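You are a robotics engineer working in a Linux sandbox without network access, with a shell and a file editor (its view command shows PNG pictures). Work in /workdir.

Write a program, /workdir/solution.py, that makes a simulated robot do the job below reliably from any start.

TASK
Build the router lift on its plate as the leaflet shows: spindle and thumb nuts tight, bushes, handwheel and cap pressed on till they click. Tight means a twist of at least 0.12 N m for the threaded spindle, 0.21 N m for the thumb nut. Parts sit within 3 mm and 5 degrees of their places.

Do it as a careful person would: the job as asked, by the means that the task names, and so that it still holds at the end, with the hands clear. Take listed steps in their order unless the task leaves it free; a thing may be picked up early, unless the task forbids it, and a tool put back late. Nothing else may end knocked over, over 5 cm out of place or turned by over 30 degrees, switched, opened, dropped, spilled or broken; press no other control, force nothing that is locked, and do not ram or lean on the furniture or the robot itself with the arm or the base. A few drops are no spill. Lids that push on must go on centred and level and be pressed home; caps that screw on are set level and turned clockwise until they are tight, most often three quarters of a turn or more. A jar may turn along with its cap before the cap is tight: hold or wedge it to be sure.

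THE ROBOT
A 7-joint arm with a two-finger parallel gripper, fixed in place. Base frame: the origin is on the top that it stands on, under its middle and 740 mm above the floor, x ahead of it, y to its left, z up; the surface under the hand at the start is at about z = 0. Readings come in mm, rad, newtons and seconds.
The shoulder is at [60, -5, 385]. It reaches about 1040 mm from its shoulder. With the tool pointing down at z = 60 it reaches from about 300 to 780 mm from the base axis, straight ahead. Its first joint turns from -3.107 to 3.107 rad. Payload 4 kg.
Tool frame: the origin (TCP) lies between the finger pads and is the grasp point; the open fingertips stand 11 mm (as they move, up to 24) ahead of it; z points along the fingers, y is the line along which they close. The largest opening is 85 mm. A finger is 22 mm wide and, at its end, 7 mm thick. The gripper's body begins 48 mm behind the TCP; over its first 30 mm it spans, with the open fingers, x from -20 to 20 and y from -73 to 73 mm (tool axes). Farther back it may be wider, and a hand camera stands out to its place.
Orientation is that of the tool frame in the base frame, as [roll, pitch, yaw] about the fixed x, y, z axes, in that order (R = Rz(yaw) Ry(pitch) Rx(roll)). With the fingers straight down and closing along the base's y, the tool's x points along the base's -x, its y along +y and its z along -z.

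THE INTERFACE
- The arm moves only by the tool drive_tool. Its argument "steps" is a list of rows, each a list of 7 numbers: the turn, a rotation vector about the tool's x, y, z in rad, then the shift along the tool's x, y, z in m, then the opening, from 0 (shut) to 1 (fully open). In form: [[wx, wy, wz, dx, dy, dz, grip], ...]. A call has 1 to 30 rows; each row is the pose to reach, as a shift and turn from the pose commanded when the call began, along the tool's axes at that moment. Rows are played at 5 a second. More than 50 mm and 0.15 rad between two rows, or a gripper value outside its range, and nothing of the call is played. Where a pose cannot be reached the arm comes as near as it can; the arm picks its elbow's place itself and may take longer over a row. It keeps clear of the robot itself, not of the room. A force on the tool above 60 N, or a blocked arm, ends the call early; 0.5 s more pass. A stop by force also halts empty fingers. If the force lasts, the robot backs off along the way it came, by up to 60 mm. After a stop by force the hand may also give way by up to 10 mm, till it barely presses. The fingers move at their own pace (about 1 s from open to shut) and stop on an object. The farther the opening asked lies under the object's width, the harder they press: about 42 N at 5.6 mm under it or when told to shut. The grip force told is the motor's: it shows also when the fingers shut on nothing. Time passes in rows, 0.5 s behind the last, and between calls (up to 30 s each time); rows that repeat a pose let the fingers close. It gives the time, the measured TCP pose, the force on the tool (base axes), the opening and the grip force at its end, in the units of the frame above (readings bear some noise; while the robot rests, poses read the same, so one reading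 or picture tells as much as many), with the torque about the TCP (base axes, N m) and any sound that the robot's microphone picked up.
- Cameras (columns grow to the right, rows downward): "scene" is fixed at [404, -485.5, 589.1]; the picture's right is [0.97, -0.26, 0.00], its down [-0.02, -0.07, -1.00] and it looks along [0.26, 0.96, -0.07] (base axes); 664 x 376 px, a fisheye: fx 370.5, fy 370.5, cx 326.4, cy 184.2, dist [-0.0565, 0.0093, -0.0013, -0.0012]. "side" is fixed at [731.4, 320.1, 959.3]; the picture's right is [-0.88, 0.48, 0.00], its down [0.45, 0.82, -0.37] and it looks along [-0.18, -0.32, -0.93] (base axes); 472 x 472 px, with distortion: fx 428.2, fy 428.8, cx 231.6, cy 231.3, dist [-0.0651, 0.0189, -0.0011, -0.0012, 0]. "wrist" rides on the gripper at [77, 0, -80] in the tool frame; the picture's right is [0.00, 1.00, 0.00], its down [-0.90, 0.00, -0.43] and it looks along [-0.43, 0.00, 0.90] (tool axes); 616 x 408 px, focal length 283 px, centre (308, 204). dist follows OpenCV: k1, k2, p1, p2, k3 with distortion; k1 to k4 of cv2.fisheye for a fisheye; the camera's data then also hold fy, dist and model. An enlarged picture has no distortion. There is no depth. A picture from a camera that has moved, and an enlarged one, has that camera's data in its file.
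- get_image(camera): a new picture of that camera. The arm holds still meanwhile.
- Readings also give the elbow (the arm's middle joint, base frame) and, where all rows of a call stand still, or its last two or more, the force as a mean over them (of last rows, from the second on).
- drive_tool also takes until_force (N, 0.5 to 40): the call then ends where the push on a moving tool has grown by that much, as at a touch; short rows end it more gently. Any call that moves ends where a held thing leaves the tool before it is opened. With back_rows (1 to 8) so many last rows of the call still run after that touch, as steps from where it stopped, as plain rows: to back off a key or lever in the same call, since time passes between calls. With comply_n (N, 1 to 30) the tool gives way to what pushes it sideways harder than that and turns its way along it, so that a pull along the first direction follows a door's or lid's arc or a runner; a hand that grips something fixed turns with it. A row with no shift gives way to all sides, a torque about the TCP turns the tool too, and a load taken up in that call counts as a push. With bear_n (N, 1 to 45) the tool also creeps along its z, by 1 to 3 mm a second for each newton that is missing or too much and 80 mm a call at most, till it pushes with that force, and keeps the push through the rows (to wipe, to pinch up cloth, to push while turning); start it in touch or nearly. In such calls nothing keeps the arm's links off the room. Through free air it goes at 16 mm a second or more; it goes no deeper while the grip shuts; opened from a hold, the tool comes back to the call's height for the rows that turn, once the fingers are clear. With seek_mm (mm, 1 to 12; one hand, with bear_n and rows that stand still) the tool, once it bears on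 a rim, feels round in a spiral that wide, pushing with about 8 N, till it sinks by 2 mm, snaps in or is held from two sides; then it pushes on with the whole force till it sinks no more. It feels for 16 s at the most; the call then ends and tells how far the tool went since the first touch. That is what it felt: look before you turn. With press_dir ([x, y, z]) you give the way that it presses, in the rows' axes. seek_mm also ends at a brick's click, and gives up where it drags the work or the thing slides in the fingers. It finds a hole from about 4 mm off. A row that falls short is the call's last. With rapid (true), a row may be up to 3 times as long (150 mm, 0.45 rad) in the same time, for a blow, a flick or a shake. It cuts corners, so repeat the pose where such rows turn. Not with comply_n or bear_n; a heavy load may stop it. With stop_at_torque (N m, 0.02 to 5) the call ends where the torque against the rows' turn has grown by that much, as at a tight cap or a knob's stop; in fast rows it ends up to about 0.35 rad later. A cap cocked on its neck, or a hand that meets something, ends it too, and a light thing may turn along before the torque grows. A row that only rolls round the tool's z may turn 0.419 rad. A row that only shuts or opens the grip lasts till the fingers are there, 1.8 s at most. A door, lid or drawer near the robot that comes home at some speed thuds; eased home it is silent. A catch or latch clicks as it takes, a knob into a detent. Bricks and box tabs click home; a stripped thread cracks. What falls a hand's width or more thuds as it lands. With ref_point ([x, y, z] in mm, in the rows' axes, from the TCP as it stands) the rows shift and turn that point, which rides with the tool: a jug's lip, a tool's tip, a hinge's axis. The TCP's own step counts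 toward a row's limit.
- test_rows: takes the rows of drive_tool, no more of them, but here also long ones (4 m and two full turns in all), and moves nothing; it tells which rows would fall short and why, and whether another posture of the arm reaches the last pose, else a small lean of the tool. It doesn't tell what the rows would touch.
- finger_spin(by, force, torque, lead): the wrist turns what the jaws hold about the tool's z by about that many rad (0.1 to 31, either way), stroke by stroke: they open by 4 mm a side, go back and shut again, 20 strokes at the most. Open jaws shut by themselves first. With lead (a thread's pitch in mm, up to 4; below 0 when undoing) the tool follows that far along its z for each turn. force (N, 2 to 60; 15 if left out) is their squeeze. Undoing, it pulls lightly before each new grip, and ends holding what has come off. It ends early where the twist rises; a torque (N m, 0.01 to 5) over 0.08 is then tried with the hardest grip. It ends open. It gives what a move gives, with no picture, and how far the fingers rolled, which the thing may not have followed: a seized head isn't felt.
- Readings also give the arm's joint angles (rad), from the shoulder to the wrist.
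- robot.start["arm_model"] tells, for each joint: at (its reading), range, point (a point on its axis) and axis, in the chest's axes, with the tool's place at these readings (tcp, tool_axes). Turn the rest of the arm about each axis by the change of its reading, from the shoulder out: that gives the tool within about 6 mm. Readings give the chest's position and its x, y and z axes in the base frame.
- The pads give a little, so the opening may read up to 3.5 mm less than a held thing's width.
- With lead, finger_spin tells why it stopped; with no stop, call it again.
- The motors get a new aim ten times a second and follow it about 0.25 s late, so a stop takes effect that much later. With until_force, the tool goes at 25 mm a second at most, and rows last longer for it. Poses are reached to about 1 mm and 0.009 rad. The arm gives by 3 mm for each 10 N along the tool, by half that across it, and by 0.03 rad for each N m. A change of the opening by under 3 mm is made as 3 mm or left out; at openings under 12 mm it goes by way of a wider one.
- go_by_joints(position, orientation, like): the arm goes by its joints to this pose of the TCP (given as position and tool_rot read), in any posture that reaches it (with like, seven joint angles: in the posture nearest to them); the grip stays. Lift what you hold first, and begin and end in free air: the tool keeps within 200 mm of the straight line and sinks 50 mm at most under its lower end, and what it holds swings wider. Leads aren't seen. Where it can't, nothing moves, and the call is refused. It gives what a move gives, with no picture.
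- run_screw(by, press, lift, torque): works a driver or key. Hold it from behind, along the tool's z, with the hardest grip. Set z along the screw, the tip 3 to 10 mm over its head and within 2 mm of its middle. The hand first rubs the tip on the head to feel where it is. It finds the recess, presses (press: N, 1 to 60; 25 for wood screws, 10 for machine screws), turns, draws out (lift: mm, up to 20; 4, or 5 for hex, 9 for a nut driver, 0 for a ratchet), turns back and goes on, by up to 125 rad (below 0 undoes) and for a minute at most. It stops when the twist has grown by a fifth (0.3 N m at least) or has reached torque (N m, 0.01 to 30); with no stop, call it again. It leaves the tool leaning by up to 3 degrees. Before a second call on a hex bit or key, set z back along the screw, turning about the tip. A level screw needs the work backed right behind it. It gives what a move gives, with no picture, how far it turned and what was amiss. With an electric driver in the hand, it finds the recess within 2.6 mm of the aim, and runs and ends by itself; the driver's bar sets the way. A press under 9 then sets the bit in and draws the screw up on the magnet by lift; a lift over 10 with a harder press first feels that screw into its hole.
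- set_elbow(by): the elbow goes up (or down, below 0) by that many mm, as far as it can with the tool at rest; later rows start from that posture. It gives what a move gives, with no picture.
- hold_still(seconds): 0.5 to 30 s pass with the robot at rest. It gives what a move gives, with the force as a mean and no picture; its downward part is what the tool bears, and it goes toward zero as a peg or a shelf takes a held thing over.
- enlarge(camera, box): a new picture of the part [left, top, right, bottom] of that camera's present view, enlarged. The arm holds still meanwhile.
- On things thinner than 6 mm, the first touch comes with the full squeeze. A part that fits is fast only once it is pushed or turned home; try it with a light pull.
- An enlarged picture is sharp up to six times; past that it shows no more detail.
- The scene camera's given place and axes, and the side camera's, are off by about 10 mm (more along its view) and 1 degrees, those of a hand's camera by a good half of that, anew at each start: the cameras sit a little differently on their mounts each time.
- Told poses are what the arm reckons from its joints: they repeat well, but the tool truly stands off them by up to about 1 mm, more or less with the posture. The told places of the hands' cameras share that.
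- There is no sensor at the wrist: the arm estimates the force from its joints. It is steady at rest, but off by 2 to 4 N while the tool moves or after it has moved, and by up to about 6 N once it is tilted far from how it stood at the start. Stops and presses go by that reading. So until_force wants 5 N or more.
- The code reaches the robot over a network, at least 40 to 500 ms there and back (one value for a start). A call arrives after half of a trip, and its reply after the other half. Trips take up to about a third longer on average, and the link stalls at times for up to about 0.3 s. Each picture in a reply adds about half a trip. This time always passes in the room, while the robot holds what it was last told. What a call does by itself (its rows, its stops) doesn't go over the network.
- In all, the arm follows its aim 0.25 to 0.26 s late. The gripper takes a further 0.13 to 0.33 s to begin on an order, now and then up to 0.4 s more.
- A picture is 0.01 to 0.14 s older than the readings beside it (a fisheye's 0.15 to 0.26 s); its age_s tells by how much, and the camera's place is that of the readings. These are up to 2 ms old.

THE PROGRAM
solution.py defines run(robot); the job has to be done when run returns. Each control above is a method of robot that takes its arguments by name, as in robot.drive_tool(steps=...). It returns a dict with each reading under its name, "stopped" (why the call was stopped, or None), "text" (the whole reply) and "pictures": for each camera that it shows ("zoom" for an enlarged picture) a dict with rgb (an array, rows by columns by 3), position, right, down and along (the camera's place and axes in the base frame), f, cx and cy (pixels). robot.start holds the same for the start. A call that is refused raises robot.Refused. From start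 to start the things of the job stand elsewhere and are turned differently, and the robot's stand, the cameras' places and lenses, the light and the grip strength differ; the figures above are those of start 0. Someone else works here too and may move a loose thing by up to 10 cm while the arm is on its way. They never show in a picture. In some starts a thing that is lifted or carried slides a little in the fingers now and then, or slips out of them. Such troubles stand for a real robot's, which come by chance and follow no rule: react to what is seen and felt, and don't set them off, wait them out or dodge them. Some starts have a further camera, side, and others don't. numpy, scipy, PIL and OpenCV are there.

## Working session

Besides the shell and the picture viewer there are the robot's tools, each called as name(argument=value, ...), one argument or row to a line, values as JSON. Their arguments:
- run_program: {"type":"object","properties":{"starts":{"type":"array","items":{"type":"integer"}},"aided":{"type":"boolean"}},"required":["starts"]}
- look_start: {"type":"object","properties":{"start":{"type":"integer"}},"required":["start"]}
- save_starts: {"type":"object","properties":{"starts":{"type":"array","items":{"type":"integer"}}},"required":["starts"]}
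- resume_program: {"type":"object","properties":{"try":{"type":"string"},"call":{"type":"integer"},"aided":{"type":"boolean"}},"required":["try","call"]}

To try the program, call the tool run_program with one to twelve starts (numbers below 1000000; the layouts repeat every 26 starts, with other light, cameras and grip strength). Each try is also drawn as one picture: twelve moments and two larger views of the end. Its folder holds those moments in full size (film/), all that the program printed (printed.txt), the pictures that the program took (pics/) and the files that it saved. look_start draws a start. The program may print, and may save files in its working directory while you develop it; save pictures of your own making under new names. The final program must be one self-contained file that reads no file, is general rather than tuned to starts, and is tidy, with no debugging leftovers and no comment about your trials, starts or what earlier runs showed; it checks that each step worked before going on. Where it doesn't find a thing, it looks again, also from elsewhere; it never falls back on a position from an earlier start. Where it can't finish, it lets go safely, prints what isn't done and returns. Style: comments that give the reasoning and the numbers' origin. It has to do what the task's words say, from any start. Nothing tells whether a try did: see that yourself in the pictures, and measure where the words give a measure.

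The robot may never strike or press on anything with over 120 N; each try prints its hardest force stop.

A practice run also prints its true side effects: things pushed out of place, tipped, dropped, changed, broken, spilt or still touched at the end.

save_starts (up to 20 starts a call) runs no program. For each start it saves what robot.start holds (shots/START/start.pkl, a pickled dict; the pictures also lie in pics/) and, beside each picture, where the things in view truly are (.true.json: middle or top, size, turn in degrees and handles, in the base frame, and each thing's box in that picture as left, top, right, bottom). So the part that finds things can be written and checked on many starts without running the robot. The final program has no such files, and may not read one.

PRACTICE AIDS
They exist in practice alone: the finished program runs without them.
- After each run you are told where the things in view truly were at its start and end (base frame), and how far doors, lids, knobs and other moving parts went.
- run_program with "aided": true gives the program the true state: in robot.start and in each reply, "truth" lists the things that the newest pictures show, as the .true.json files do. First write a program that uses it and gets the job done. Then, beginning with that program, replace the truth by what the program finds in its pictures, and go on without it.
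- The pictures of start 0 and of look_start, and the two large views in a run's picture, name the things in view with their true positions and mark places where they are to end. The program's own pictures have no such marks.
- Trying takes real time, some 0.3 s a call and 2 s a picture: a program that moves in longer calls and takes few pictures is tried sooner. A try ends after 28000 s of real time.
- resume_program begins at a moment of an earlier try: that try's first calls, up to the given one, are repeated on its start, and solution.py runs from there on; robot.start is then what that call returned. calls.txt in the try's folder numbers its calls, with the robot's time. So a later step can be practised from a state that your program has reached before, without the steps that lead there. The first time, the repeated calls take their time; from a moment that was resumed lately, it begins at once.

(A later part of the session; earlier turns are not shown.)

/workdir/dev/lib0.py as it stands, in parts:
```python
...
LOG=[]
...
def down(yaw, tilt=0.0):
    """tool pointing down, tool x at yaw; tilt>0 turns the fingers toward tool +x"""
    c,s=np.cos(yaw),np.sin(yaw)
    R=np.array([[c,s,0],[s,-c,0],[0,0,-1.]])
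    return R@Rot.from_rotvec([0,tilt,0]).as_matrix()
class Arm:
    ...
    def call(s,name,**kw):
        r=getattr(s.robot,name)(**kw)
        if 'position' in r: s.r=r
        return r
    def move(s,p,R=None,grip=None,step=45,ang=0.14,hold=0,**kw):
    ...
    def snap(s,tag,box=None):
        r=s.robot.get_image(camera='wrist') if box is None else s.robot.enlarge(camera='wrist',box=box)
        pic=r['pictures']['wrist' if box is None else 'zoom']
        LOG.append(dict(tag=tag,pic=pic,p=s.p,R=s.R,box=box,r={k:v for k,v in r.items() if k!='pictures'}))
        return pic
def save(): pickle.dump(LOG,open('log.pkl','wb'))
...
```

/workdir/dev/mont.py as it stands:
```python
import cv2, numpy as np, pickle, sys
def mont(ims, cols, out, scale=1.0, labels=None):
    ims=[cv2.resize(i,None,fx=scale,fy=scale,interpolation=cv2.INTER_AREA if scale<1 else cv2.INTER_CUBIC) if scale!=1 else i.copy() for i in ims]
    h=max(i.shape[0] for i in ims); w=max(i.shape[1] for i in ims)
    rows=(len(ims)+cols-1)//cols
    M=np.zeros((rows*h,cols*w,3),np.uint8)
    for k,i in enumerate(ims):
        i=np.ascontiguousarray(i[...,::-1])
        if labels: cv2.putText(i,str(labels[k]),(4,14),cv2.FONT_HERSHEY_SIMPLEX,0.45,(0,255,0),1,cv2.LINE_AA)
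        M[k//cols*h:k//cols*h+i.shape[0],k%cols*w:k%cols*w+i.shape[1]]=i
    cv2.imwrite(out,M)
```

run_program(
  starts=[0],
  aided=true,
)

```text
start 0: the program ran to its end; ended at 67 s after 67 calls; force stops 0; side effects: none; picture: runs/004_start0/film.png
truly, at the start (base frame, mm): lift carriage middle [657.0, -241.0, 31.0], turned 135.0 degrees; lift bridge middle [576.0, 53.0, 33.0], turned 135.0 degrees; thrust bearing middle [675.0, -102.0, 26.0], turned 135.0 degrees; brass collar middle [718.0, -60.0, 29.0], turned 135.0 degrees; scale ring middle [456.0, 202.0, 24.0], turned 135.0 degrees; guide rod middle [304.0, 57.0, 79.0], turned 135.0 degrees; rubber buffer middle [725.0, -152.0, 24.0], turned 135.0 degrees; pillar tube middle [354.0, 106.0, 74.0], turned 135.0 degrees; pillar washer middle [399.0, 152.0, 33.0], turned 135.0 degrees; guide rod middle [262.0, 99.0, 79.0], turned 135.0 degrees; rubber buffer middle [774.0, -201.0, 24.0], turned 135.0 degrees; pillar tube middle [311.0, 149.0, 74.0], turned 135.0 degrees; pillar washer middle [357.0, 195.0, 33.0], turned 135.0 degrees; threaded spindle middle [219.0, 142.0, 92.0], turned 135.0 degrees; handwheel middle [403.0, 255.0, 37.0], turned 135.0 degrees; hub cap middle [350.0, 308.0, 28.0], turned 135.0 degrees
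truly, at the end (base frame, mm): lift carriage middle [657.0, -241.0, 31.0], turned 135.0 degrees; lift bridge middle [576.0, 53.0, 33.0], turned 135.0 degrees; thrust bearing middle [675.0, -102.0, 26.0], turned 135.0 degrees; brass collar middle [718.0, -60.0, 29.0], turned 135.0 degrees; scale ring middle [456.0, 202.0, 24.0], turned 135.0 degrees; guide rod middle [304.0, 57.0, 79.0], turned 135.0 degrees; rubber buffer middle [725.0, -152.0, 24.0], turned 135.0 degrees; pillar tube middle [354.0, 106.0, 74.0], turned 135.0 degrees; pillar washer middle [399.0, 152.0, 33.0], turned 135.0 degrees; guide rod middle [262.0, 99.0, 79.0], turned 135.0 degrees; rubber buffer middle [774.0, -201.0, 24.0], turned 135.0 degrees; pillar tube middle [311.0, 149.0, 74.0], turned 135.0 degrees; pillar washer middle [357.0, 195.0, 33.0], turned 135.0 degrees; threaded spindle middle [219.0, 142.0, 92.0], turned 135.0 degrees; handwheel middle [403.0, 255.0, 37.0], turned 135.0 degrees; hub cap middle [350.0, 308.0, 28.0], turned 135.0 degrees
(0, 160, 190, -90, 0) [-0.5 -0.3  0.5] [-0.449, 0.578, -0.421, 1.936, 0.351, 0.702, 0.602] None
(-250, 90, 110, -90, 0) [ 0.9 -0.8  1. ] [-0.429, 1.155, -0.377, 0.93, 0.394, 1.112, 0.874] None
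(265, 60, 180, -90, 0) [0.6 0.4 0.4] [0.269, 0.515, -0.438, 2.131, 0.382, 0.571, -0.192] None
(260, -80, 100, -90, -35) [-0.7  0.1 -0.1] [0.646, 1.246, -0.103, 0.894, 0.143, 1.621, 0.044] None
(-150, -30, 100, -180, -25) [-19.4  22.8  51. ] [-0.129, 1.499, -0.209, 0.033, -0.038, 1.984, -0.613] None
(-200, 10, 100, 0, -35) [-27.7  87.6  98.1] [-0.127, 1.443, -0.555, 0.023, 0.298, 2.037, -0.639] None
```

```bash
cd /workdir; cat runs/004*/printed.txt; python3 -c "
import sys; sys.path.insert(0,'dev')
from mont import *
L=pickle.load(open('runs/004_start0/log.pkl','rb'))
print(len(L))
for k in range(0,len(L),12):
    W=L[k:k+12]
    mont([l['pic']['rgb'] for l in W],3,f'tmp/m{k//12}.png',labels=[str(k+i)+' '+l['tag'] for i,l in enumerate(W)])
"
```

```text
(0, 160, 190, -90, 0) [-0.5 -0.3  0.5] [-0.449, 0.578, -0.421, 1.936, 0.351, 0.702, 0.602] None
(-250, 90, 110, -90, 0) [ 0.9 -0.8  1. ] [-0.429, 1.155, -0.377, 0.93, 0.394, 1.112, 0.874] None
(265, 60, 180, -90, 0) [0.6 0.4 0.4] [0.269, 0.515, -0.438, 2.131, 0.382, 0.571, -0.192] None
(260, -80, 100, -90, -35) [-0.7  0.1 -0.1] [0.646, 1.246, -0.103, 0.894, 0.143, 1.621, 0.044] None
(-150, -30, 100, -180, -25) [-19.4  22.8  51. ] [-0.129, 1.499, -0.209, 0.033, -0.038, 1.984, -0.613] None
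(-200, 10, 100, 0, -35) [-27.7  87.6  98.1] [-0.127, 1.443, -0.555, 0.023, 0.298, 2.037, -0.639] None
47
```

View /workdir/tmp/m0.png

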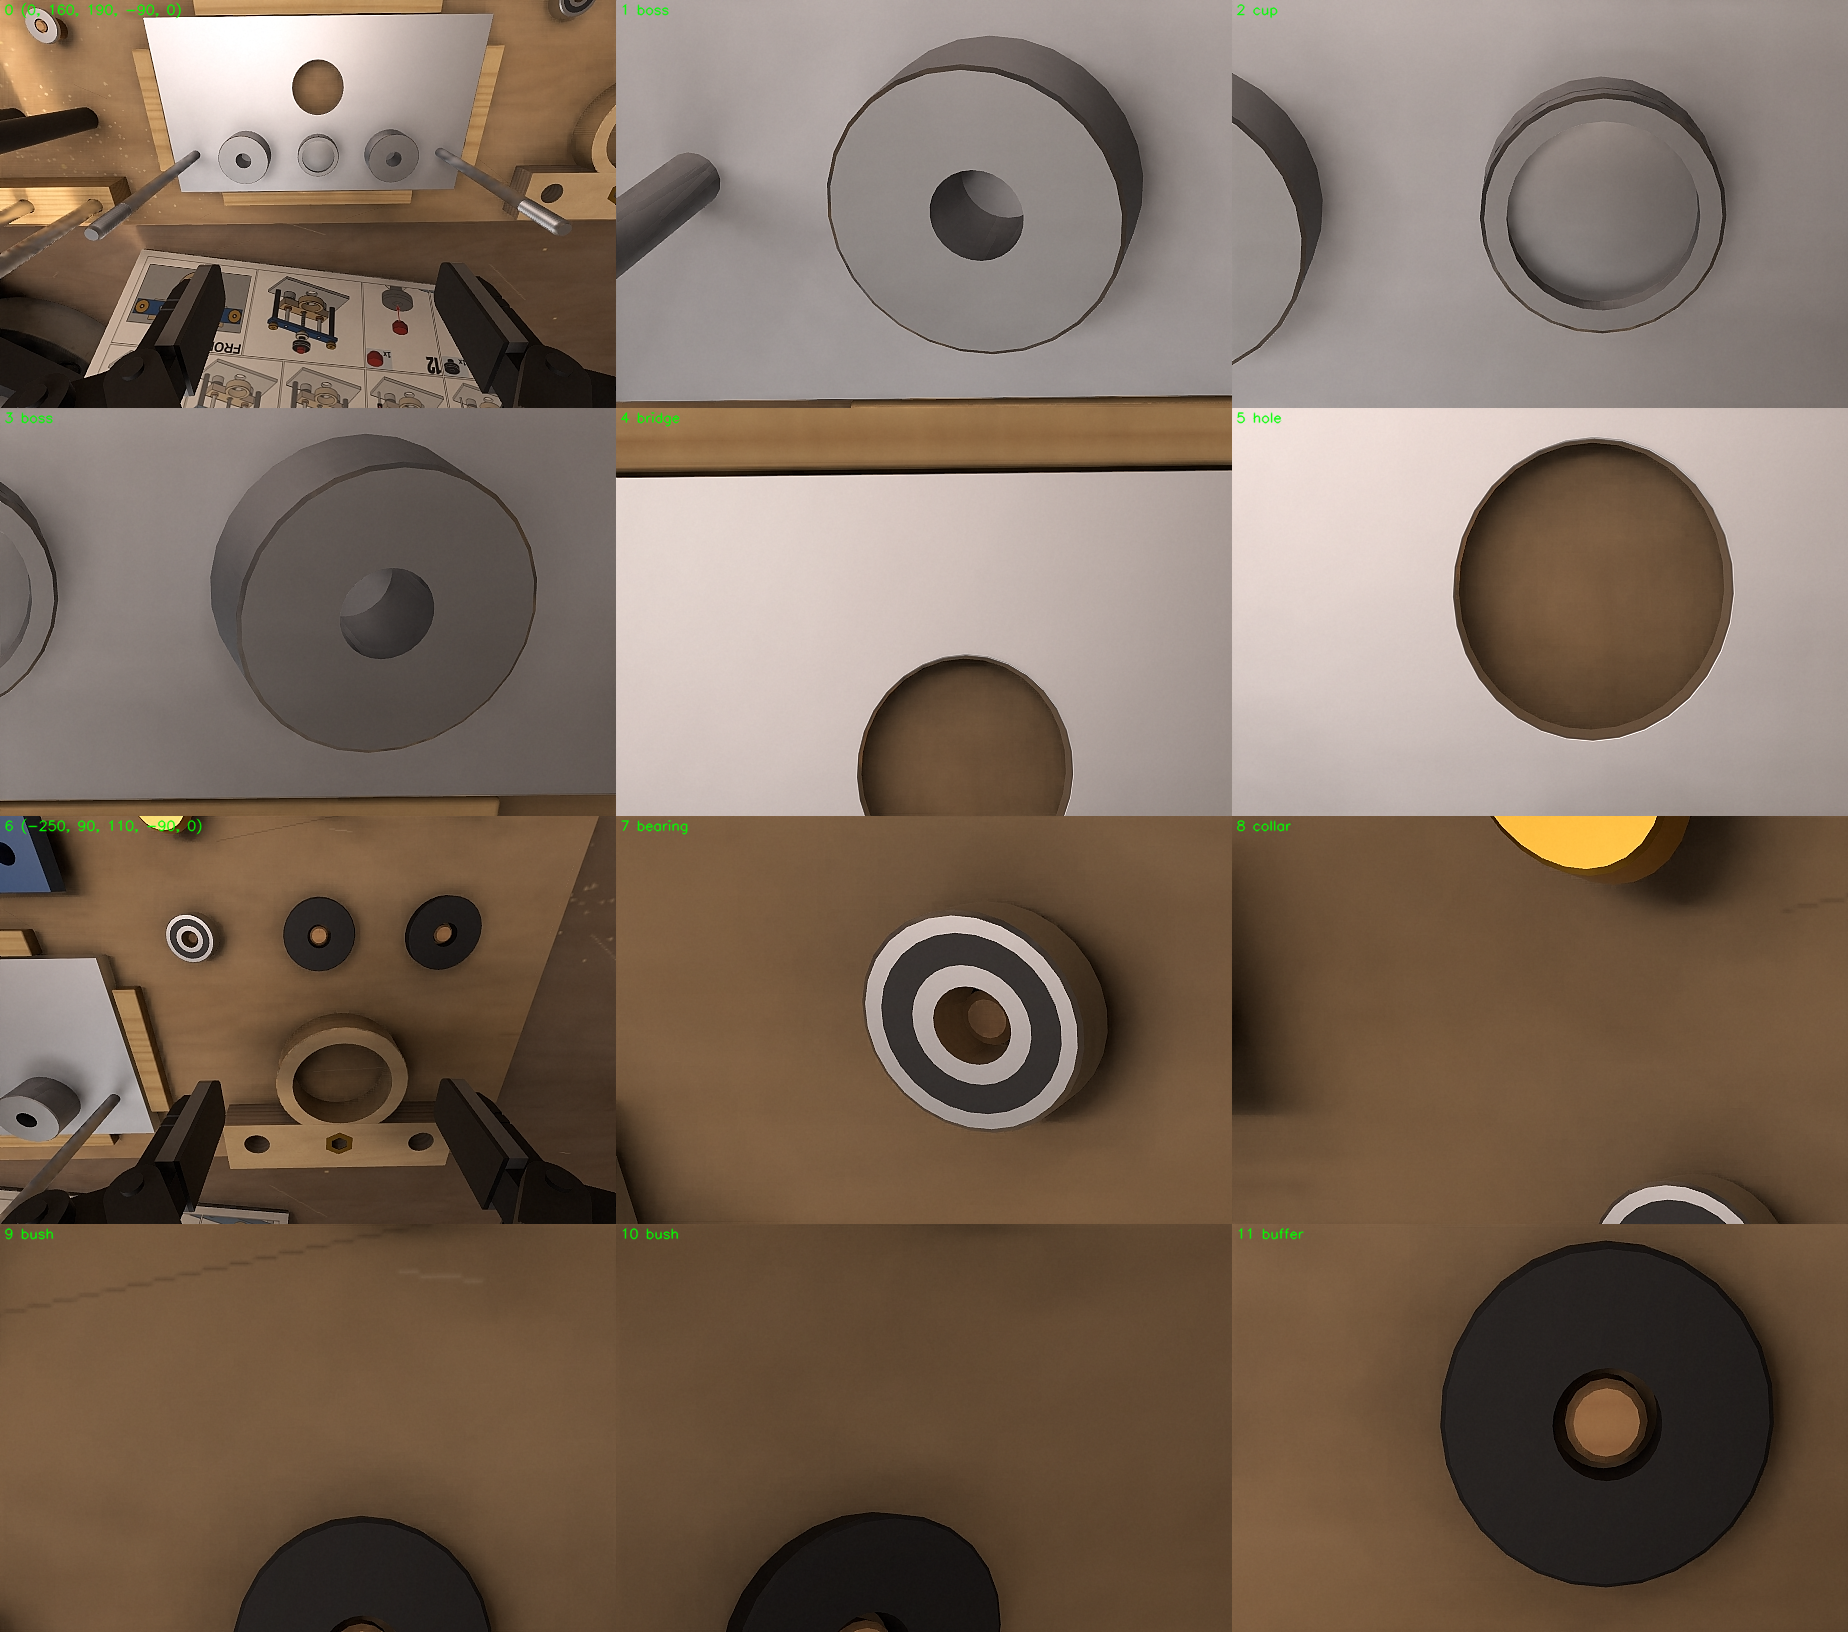

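View /workdir/tmp/m1.png

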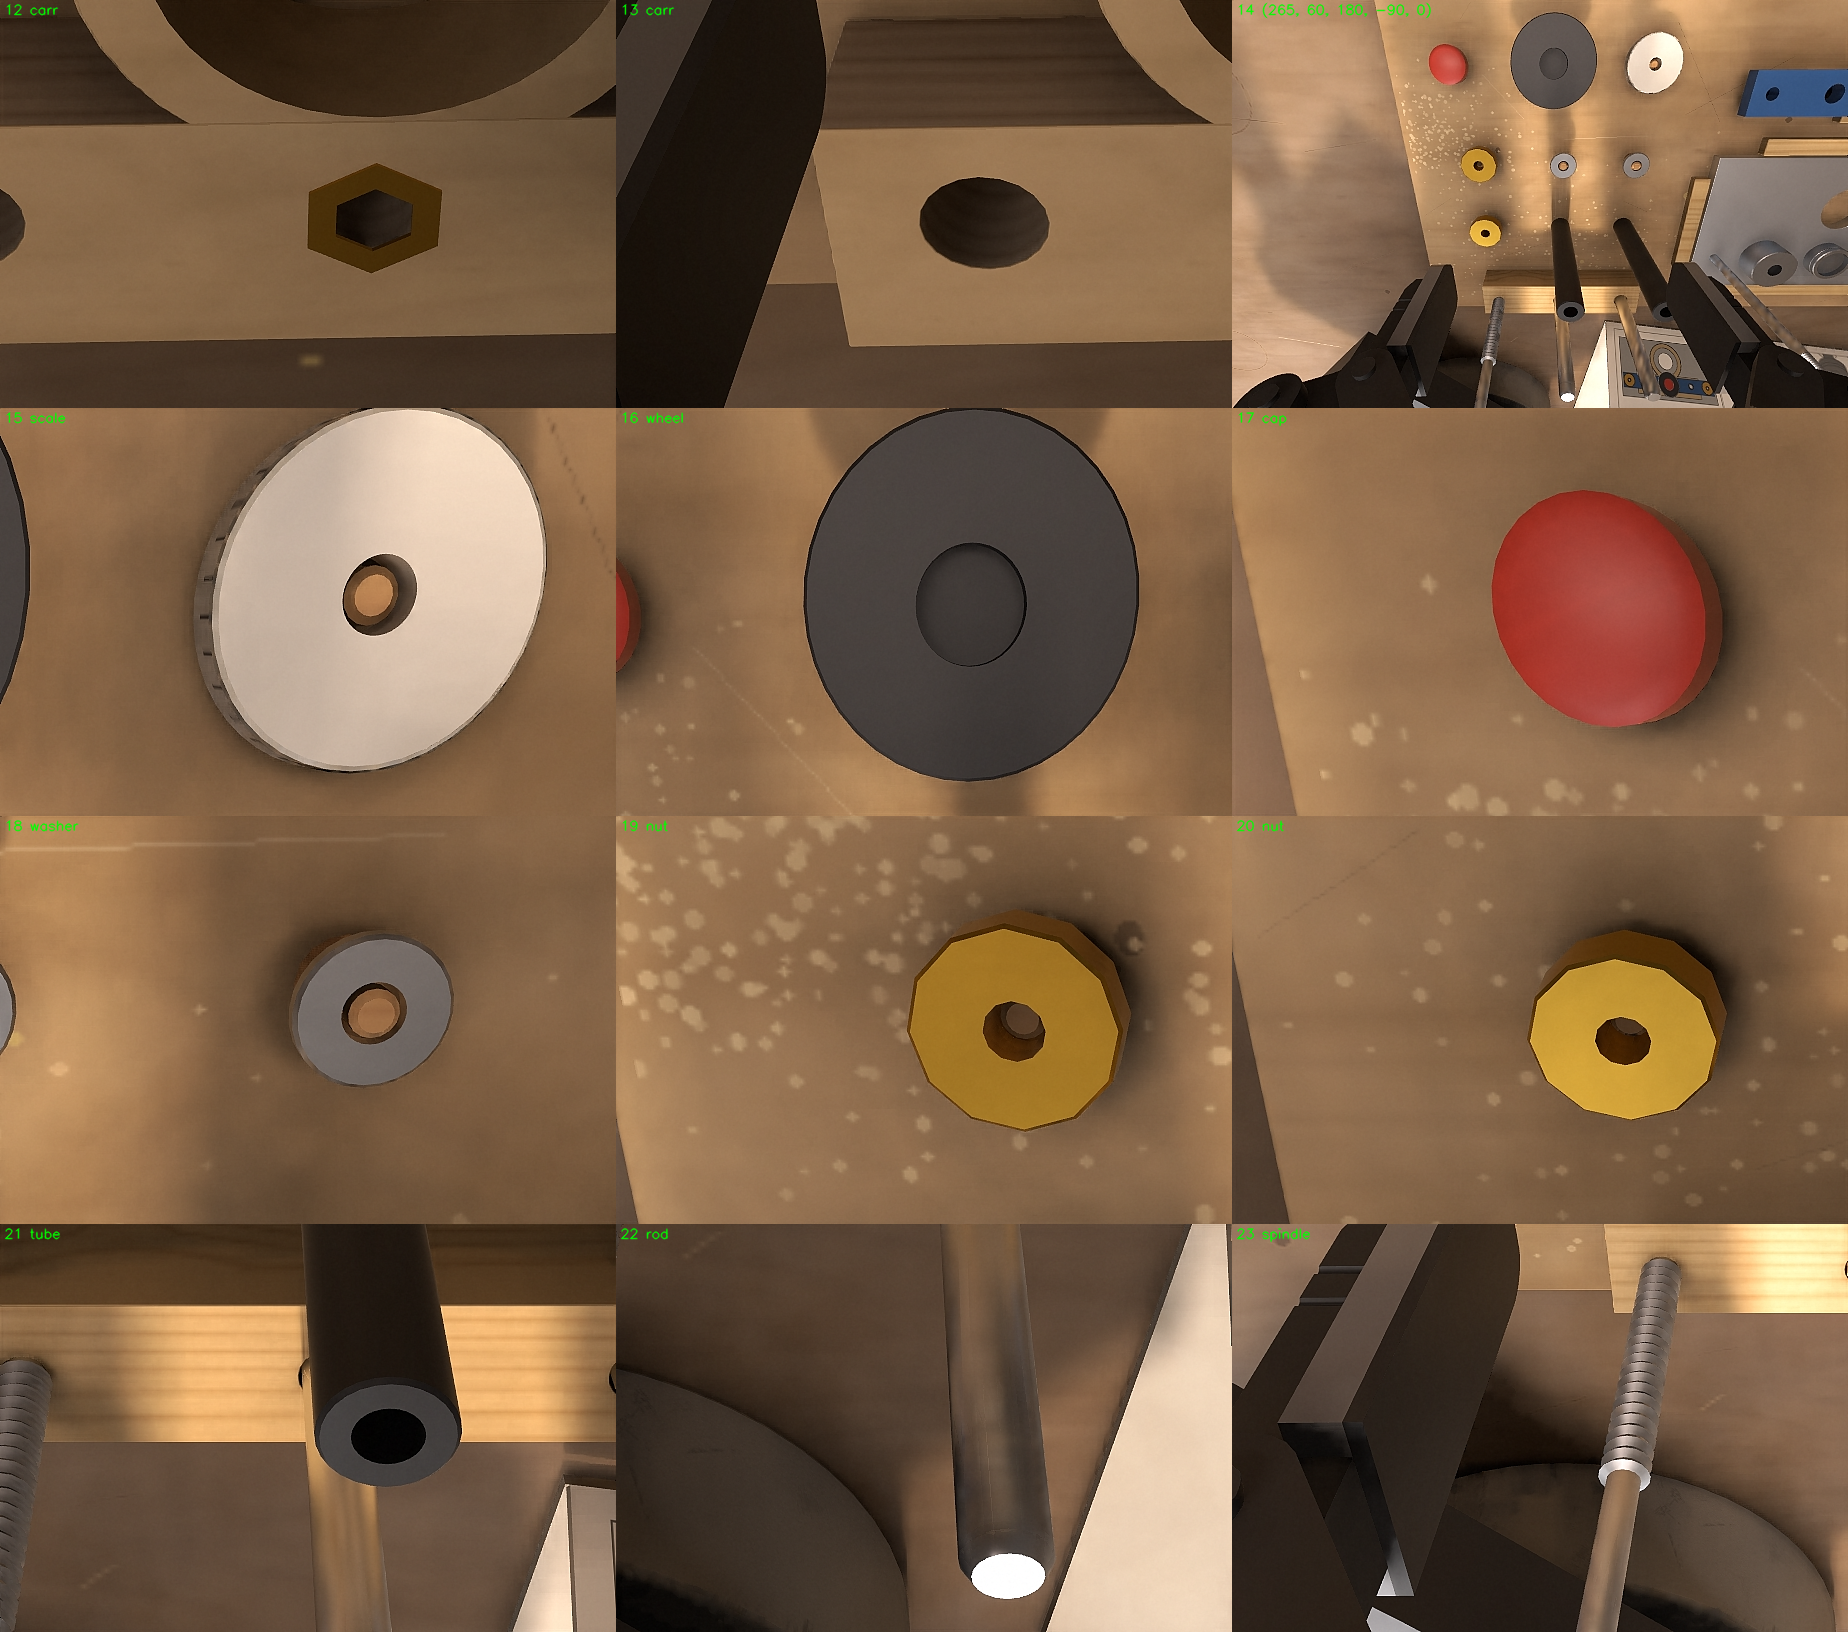

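View /workdir/tmp/m2.png

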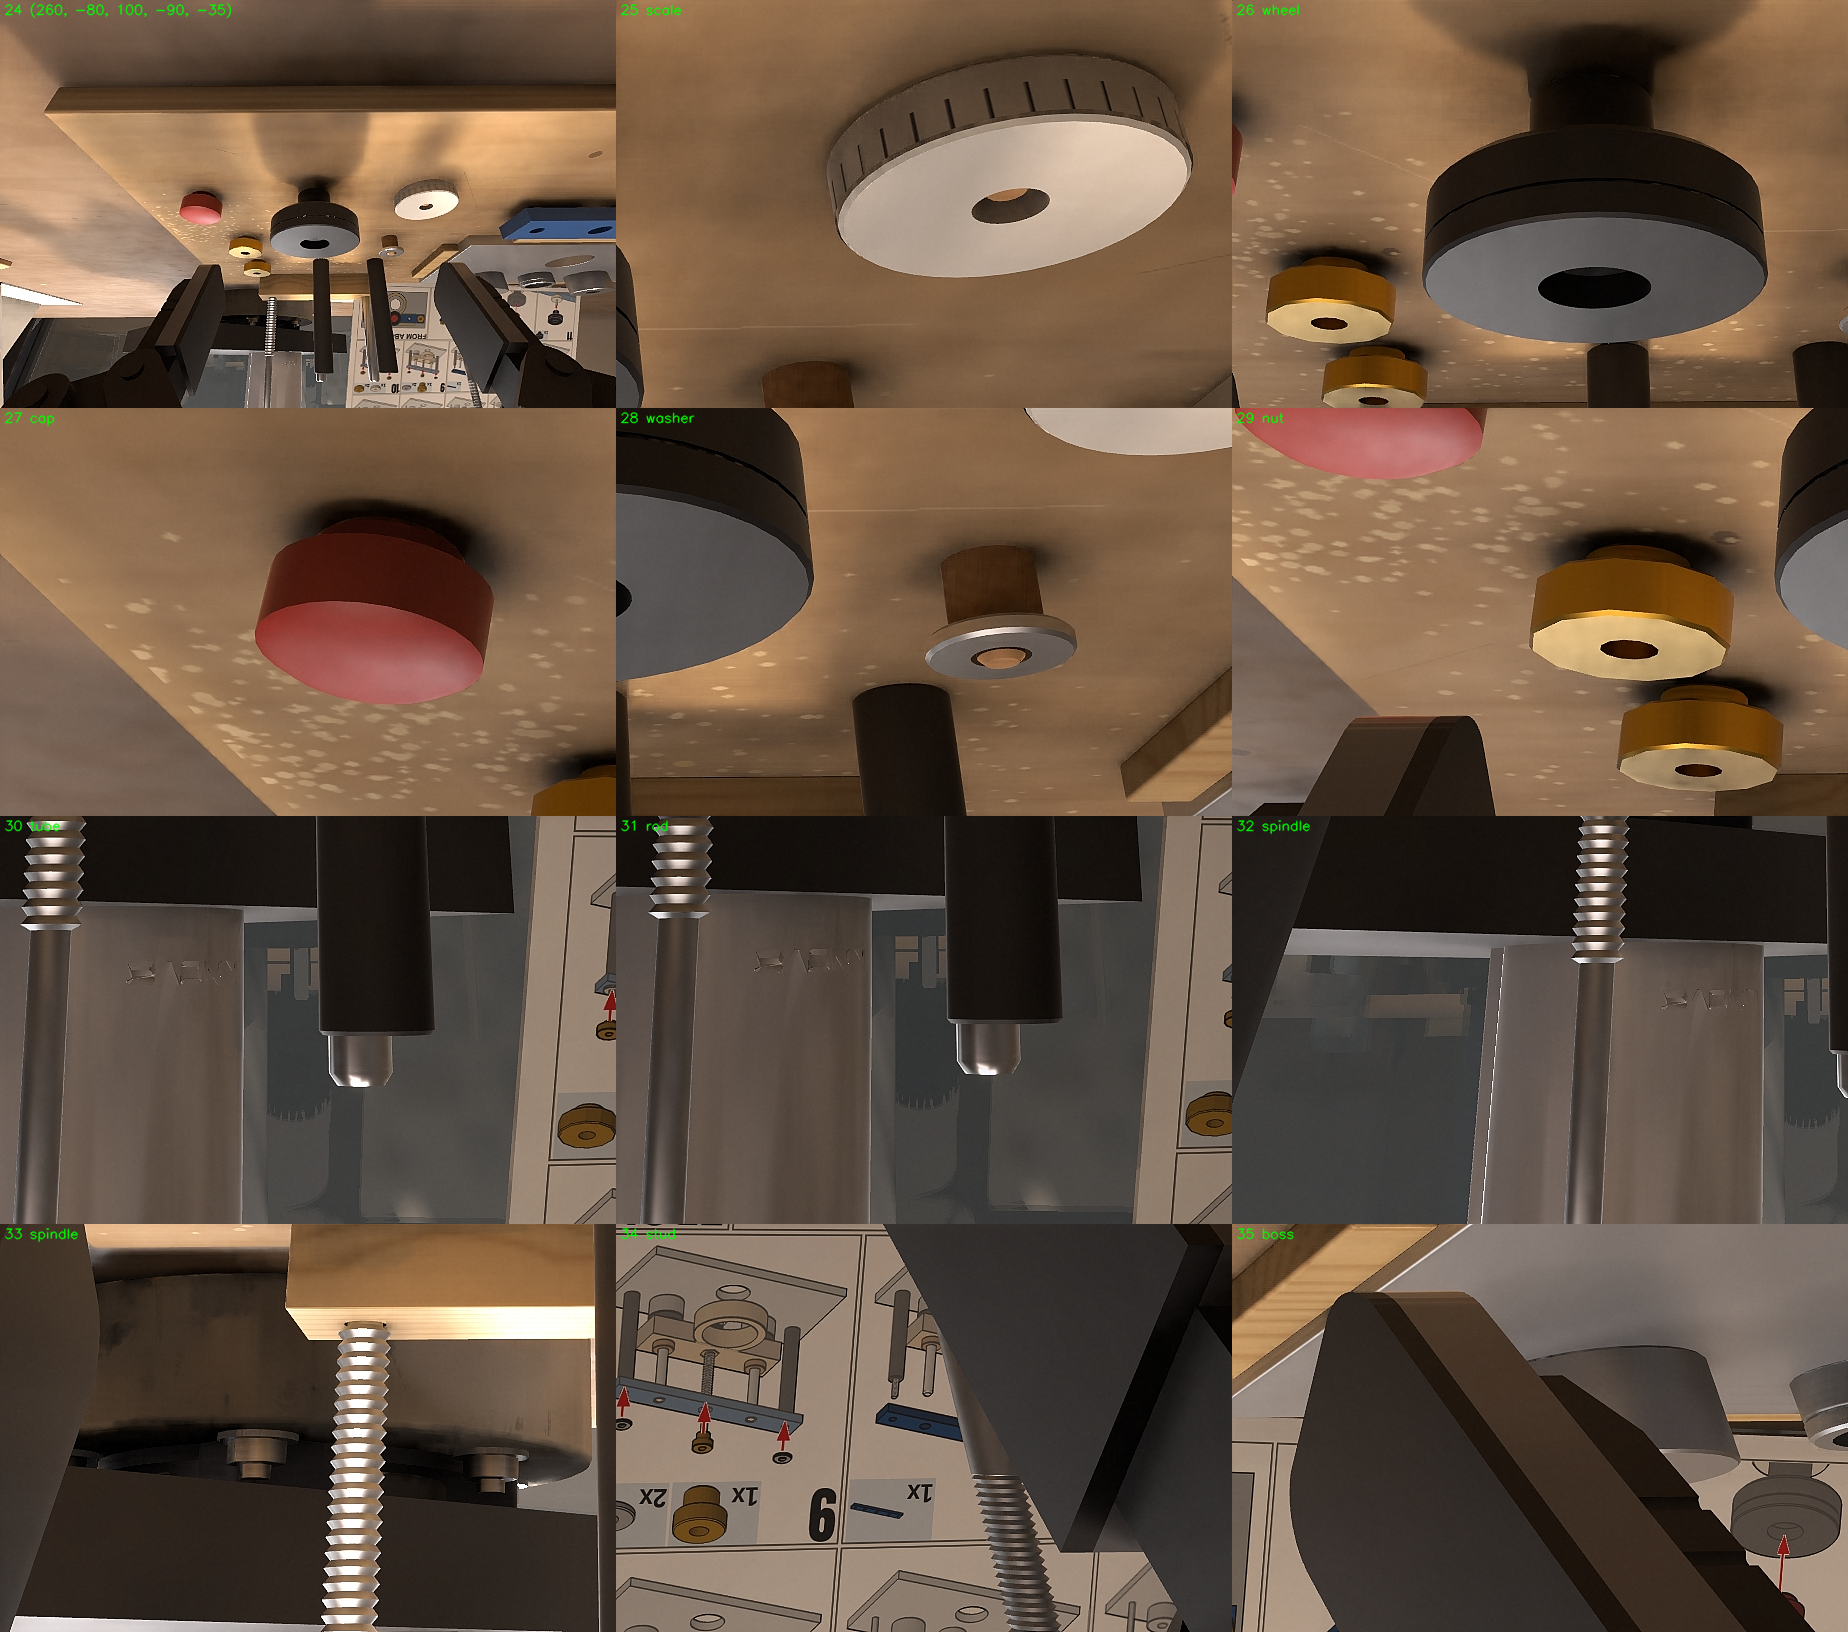

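View /workdir/tmp/m3.png

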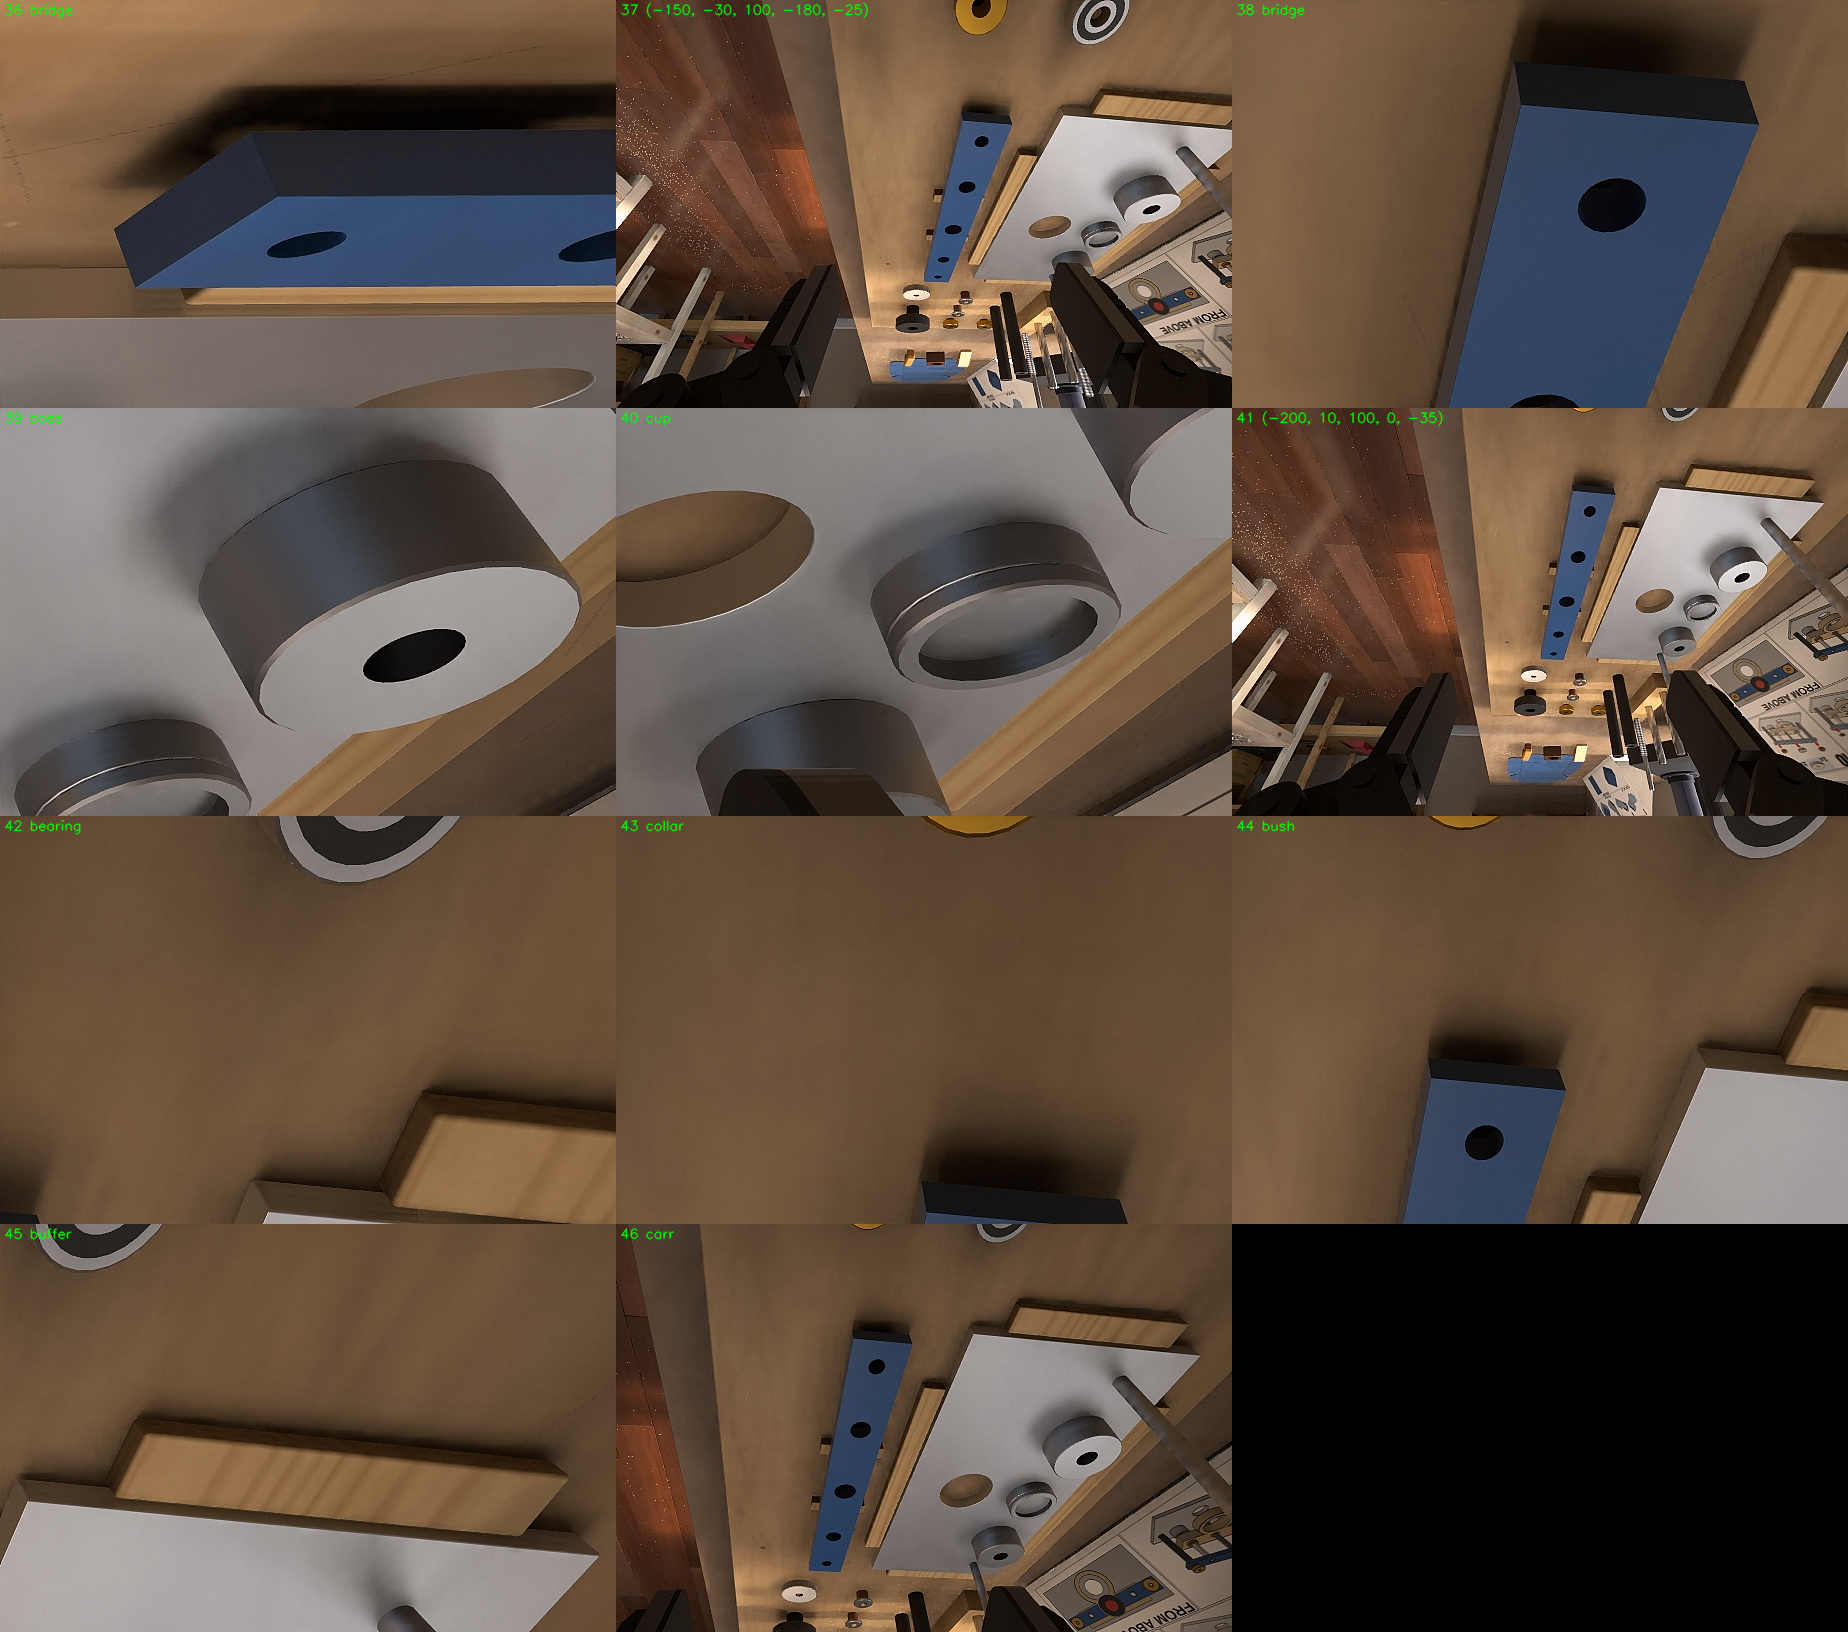

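```bash
cd /workdir/dev; cat > off.py <<'EOF'
import numpy as np, cv2, pickle
from scipy.spatial.transform import Rotation as Rot
from scipy.optimize import least_squares
from mont import mont
class V:
    def __init__(s,pic,tag=''):
        s.rgb=pic['rgb']; s.tag=tag
        R=np.array([pic['right'],pic['down'],pic['along']],float).T
        u,_,vt=np.linalg.svd(R); s.R=u@vt
        s.c=np.array(pic['position'],float); s.f=pic['f']; s.pp=np.array([pic['cx'],pic['cy']])
        s.im=cv2.GaussianBlur(np.sqrt(s.rgb.astype(np.float32)+4),(0,0),0.8)
    def cam(s,m): return s.c+s.R@m[:3], s.R@Rot.from_rotvec(m[3:6]).as_matrix()
    def proj(s,P,m,off=0.0):
        c,R=s.cam(m); X=(np.asarray(P)-c)@R
        return X[...,:2]/np.maximum(X[...,2:],1e-3)*s.f*(1+(m[6] if len(m)>6 else 0))+s.pp+off
    def ray(s,uv,m):
        c,R=s.cam(m); d=R@np.r_[(np.asarray(uv,float)-s.pp)/s.f,1]; return c,d/np.linalg.norm(d)
    def plane(s,uv,z,m):
        c,d=s.ray(uv,m); return c+d*(z-c[2])/d[2]
    def prof(s,uv,n,rng,st=0.5):
        t=np.arange(-rng,rng+st/2,st)
        xy=(uv[:,None,:]+n[:,None,:]*t[None,:,None]).astype(np.float32)
        a=cv2.remap(s.im,xy[...,0],xy[...,1],cv2.INTER_LINEAR,borderMode=cv2.BORDER_REPLICATE)
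        g=np.linalg.norm(np.gradient(a,st,axis=1),axis=2)
        return t,g
def circ(c,r,n=72):
    a=np.arange(n)*2*np.pi/n
    return np.array(c,float)+r*np.c_[np.cos(a),np.sin(a),0*a]
def normals(uv):
    t=np.roll(uv,-1,0)-np.roll(uv,1,0); t/=np.linalg.norm(t,axis=1)[:,None]; return np.c_[t[:,1],-t[:,0]]
def kit(o,yaw):
    K=Rot.from_rotvec([0,0,yaw]).as_matrix(); o=np.array(o,float)
    return (lambda P:np.asarray(P,float)@K.T+o),(lambda P:(np.asarray(P,float)-o)@K)
def load(run): 
    import glob
    return pickle.load(open(glob.glob(f'/workdir/runs/{run}*/log.pkl')[0],'rb'))
def tri(rays):
    A=sum(np.eye(3)-np.outer(d,d) for c,d in rays); b=sum((np.eye(3)-np.outer(d,d))@c for c,d in rays)
    return np.linalg.solve(A,b)
EOF
cat > c0.py <<'EOF'
from off import *
W,Wi=kit([576,53,0],np.radians(135))
L3=[l for l in load('003') if l['box'] is None]
Vs=[V(l['pic']) for l in L3]
# rough clicks from the montage
def px(k,x,y): return (k,(x-616*(k%3),y-408*(k//3)))
pts={'bossP':[px(1,880,226),px(2,1486,193),px(3,13,682),px(6,495,993),px(7,976,1023),px(8,1494,903),px(9,263,1446)],
'bossN':[px(1,982,223),px(2,1612,190),px(3,130,681),px(4,721,610),px(7,986,904),px(8,1502,1022),px(9,367,1445)],
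'hole':[px(0,311,140),px(1,931,178),px(2,1549,133),px(3,67,627),px(7,929,964),px(8,1549,961),px(9,315,1408)],
'br0':[px(0,311,80),px(1,932,88),px(7,835,967),px(8,1644,964),px(9,318,1343)],
'br1':[px(0,244,82),px(1,825,89),px(5,1718,548),px(7,847,1053),px(8,1661,846),px(9,171,1346)],
'br2':[px(0,378,79),px(1,1038,86),px(3,142,527),px(7,818,849),px(8,1631,1051),px(9,467,1340)],
'br3':[px(0,274,81),px(1,873,88),px(7,842,1019),px(8,1653,902),px(9,235,1345)],
'studP':[px(2,1381,266),px(6,526,1048),px(8,1492,1127-0)][:2],
'carH':[px(1,1095,246),px(3,278,702),px(4,887,638)],
'carN':[px(1,1145,245),px(3,331,702),px(4,949,638),px(8,1487,1147)],
'nut1':[px(0,119,117),px(5,1468,607),px(6,235,899)],
'nut2':[px(0,130,155),px(5,1476,664),px(6,243,966),px(1,657,199)],
'bush1':[px(0,476,57),px(3,319,485),px(8,1640,1136)],
'bush2':[px(0,523,56),px(3,413,484),px(8,1634,1172)],
}
names=list(pts); m=np.zeros(6)
X0=np.array([tri([Vs[k].ray(uv,m) for k,uv in pts[n]]) for n in names])
def res(x): return np.concatenate([Vs[k].proj(x[6+3*i:9+3*i],x[:6])-uv for i,n in enumerate(names) for k,uv in pts[n]])
r=least_squares(res,np.r_[m,X0.ravel()],loss='soft_l1')
print(r.x[:6].round(4),np.std(r.fun))
for i,n in enumerate(names): print(n,Wi(r.x[6+3*i:9+3*i]).round(1))
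EOF
python3 c0.py
```

```text
[-8.6290e+00 -1.1640e+00  4.0006e+00 -2.6000e-03 -8.0000e-04  1.0200e-02] 0.6371422633057751
bossP [ 60.7 149.7  46.1]
bossN [-59.7 149.3  46.2]
hole [ 0.7 97.8 26.5]
br0 [ 0.2  0.3 35.9]
br1 [105.4   0.7  35.4]
br2 [-105.2   -0.3   35.8]
br3 [59.2  0.4 36.3]
studP [105.6 149.8 156.5]
carH [-205.3  186.3   37.2]
carN [-264.9  184.8   39.2]
nut1 [325.9  55.4  29.7]
nut2 [325.2 120.1  31.1]
bush1 [-250.2  -30.8   35.9]
bush2 [-321.2  -31.    39.4]
```

```bash
cd /workdir/dev; cat > c1.py <<'EOF'
from off import *
W,Wi=kit([576,53,0],np.radians(135))
L=load('003')+load('004')
Vs=[V(l['pic'],l['tag']) for l in L]
F={'bossP':[60.5,149.7,46.5,6.5],'bossN':[-59.5,149.5,46.5,6.5],'hole':[0.6,97.8,26.5,20],'cup':[0.5,149.6,39,13.5],
'br0':[0.2,0.3,36,8.5],'br1':[105.3,0.5,36,5],'br2':[-105,0,36,5],'br3':[60,0.4,36,6.7],'br4':[-60,0.2,36,6.7],
'carH':[-205,185.5,40,8.5],'carH2':[-325,185.5,40,8.5]}
names=list(F); X=np.array([F[n] for n in names],float); m=np.array([-8.629,-1.164,4,-0.0026,-0.0008,0.0102,0])
for it,rngmm in enumerate([2.5,1.8,1.2,0.8,0.6]):
    obs=[]
    for k,v in enumerate(Vs):
        for i,n in enumerate(names):
            P=W(circ(X[i,:3],X[i,3],48)); c,R=v.cam(m); d=(P.mean(0)-c)@R[:,2]
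            if d<30: continue
            uv=v.proj(P,m)
            if uv.min()<8 or uv[:,0].max()>608 or uv[:,1].max()>400: continue
            nn=normals(uv); rng=max(2,np.ceil(rngmm*v.f/d))
            t,g=v.prof(uv,nn,rng); j=np.clip(g.argmax(1),1,len(t)-2); a=np.arange(len(j))
            y0,y1,y2=g[a,j-1],g[a,j],g[a,j+1]
            e=t[j]+0.25*np.clip((y0-y2)/(y0-2*y1+y2-1e-9),-1,1)
            ok=y1>0.25
            if ok.mean()<0.7 or (it>1 and np.median(abs(e))*d/v.f>0.5): continue
            obs.append((k,i,ok,uv+nn*e[:,None],nn,d/v.f))
    def res(x,split=False):
        m=x[:7];X=x[7:].reshape(-1,4);out=[]
        for k,i,ok,q,nn,sc in obs:
            out.append((((Vs[k].proj(W(circ(X[i,:3],X[i,3],48)),m)-q)*nn).sum(1)*sc)[ok])
        return out if split else np.concatenate(out)
    r=least_squares(res,np.r_[m,X.ravel()],loss='cauchy',f_scale=0.2,x_scale='jac',max_nfev=12)
    m=r.x[:7];X=r.x[7:].reshape(-1,4)
    print(len(obs),m.round(4),np.median(abs(r.fun)))
for n,x in zip(names,X): print(n,x.round(2))
np.save('m0.npy',m)
EOF
time python3 c1.py
```

```text
244 [-8.7275e+00 -3.1050e-01  2.3840e+00 -1.0000e-03  7.0000e-04  1.0100e-02
 -2.0000e-03] 0.17276335222014388
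245 [-8.6204e+00 -3.3480e-01  2.5461e+00 -1.1000e-03  3.0000e-04  1.0200e-02
 -2.7000e-03] 0.16645878735428002
222 [-8.5768e+00 -3.0340e-01  2.6716e+00 -1.0000e-03  2.0000e-04  1.0200e-02
 -3.3000e-03] 0.14815808054181712
223 [-8.5588e+00 -2.9410e-01  2.7259e+00 -1.0000e-03  1.0000e-04  1.0200e-02
 -3.6000e-03] 0.14711927940237976
224 [-8.5553e+00 -2.9580e-01  2.7284e+00 -1.0000e-03  1.0000e-04  1.0100e-02
 -3.6000e-03] 0.1473250481947107
bossP [ 60.05 149.68  49.46   6.13]
bossN [-59.99 149.58  49.46   6.17]
hole [ 0.15 97.68 28.94 20.16]
cup [-1.1000e-01  1.4836e+02  4.0330e+01  1.4980e+01]
br0 [ 0.13 -0.37 37.16  8.2 ]
br1 [105.16  -0.31  37.21   4.56]
br2 [-104.95   -0.43   37.03    4.57]
br3 [60.15 -0.34 37.21  6.68]
br4 [-59.92  -0.41  37.05   6.66]
carH [-204.78  184.34   41.34    9.18]
carH2 [-324.93  184.35   41.3     9.17]
real	0m25.604s
user	0m32.346s
sys	0m0.456s
```

```bash
cd /workdir/dev; cat > e3.py <<'EOF'
def run(robot):
    np.set_printoptions(suppress=True,precision=4,linewidth=200)
    a=Arm(robot)
    b=[t for t in robot.start['truth'] if t['name']=='lift bridge'][0]
    o=np.array([*b['centre'][:2],0]); y=np.radians(b['yaw'])
    K=Rot.from_rotvec([0,0,y]).as_matrix()
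    W=lambda u,v,z:o+K@[u,v,z]
    r=a.move(a.p+[0,0,150])
    R=down(y-np.pi/2)
    r=a.call('go_by_joints',position=[float(x) for x in W(0,60,400)],orientation=[float(x) for x in Rot.from_matrix(R).as_euler('xyz')],like=[0,0.5,0,1.4,0,1.2,0])
    cp=W(0,60,400);cR=R
    def show(t):
        print(t,round(a.r['time_s'],1),(cR.T@(a.p-cp)).round(2),Rot.from_matrix(cR.T@a.R).as_rotvec().round(4),a.r['ft_force'],a.r['joint angles'],a.r['stopped'],a.r['grip_width'])
    def go(d,w=(0,0,0),n=1,hold=0,grip=1,**kw):
        nonlocal cp,cR
        d=np.array(d,float);w=np.array(w,float)
        rows=[[*map(float,w*i/n),*map(float,d*i/n/1000),grip] for i in range(1,n+1)]
        a.call('drive_tool',steps=rows+[rows[-1]]*hold,**kw)
        cp=cp+cR@d;cR=cR@Rot.from_rotvec(w).as_matrix()
        show(f'{d} {w} n{n} h{hold}')
    show('j')
    go([0,0,0]);go([0,0,200],n=5)
    for i in range(3): go([0,0,0])
    a.call('hold_still',seconds=2);show('hold')
    for d in [[.3,0,0]]*4+[[-.3,0,0]]*4+[[0,.3,0]]*3+[[0,-.3,0]]*3+[[0,0,10],[0,0,-10],[0,0,10],[0,0,-10]]: go(d)
    for i in range(3):
        go([0,0,40],n=8);go([0,0,-40],n=8)
    for w in [[0,0,.003]]*3+[[0,0,-.003]]*3+[[0,0.003,0]]*3+[[0,-.003,0]]*3: go([0,0,0],w)
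    r=a.call('set_elbow',by=100);show('elbow');print(r['text'])
    for g in [1,0.6,0.3,0.1,0]:
        go([0,0,0],grip=g);a.snap(f'g{g}')
    go([0,0,0],grip=0.35)
    for k in range(2):
        r=robot.get_image(camera='side');pic=r['pictures']['side']
        d=a.p+[0,0,50]-pic['position'];u=pic['cx']+pic['f']*(d@pic['right'])/(d@pic['along']);v=pic['cy']+pic['f']*(d@pic['down'])/(d@pic['along'])
        r=robot.enlarge(camera='side',box=[int(u-65),int(v-65),int(u+65),int(v+65)]);LOG.append(dict(tag='side',pic=r['pictures']['zoom'],p=a.p,R=a.R,box=1))
        if k==0: a.move(W(0,60,300),down(y-np.pi)@Rot.from_rotvec([-0.9,0,0]).as_matrix(),grip=0.35)
    save()
EOF
cat lib0.py e3.py > ../solution.py
```

```text
(no output)
```

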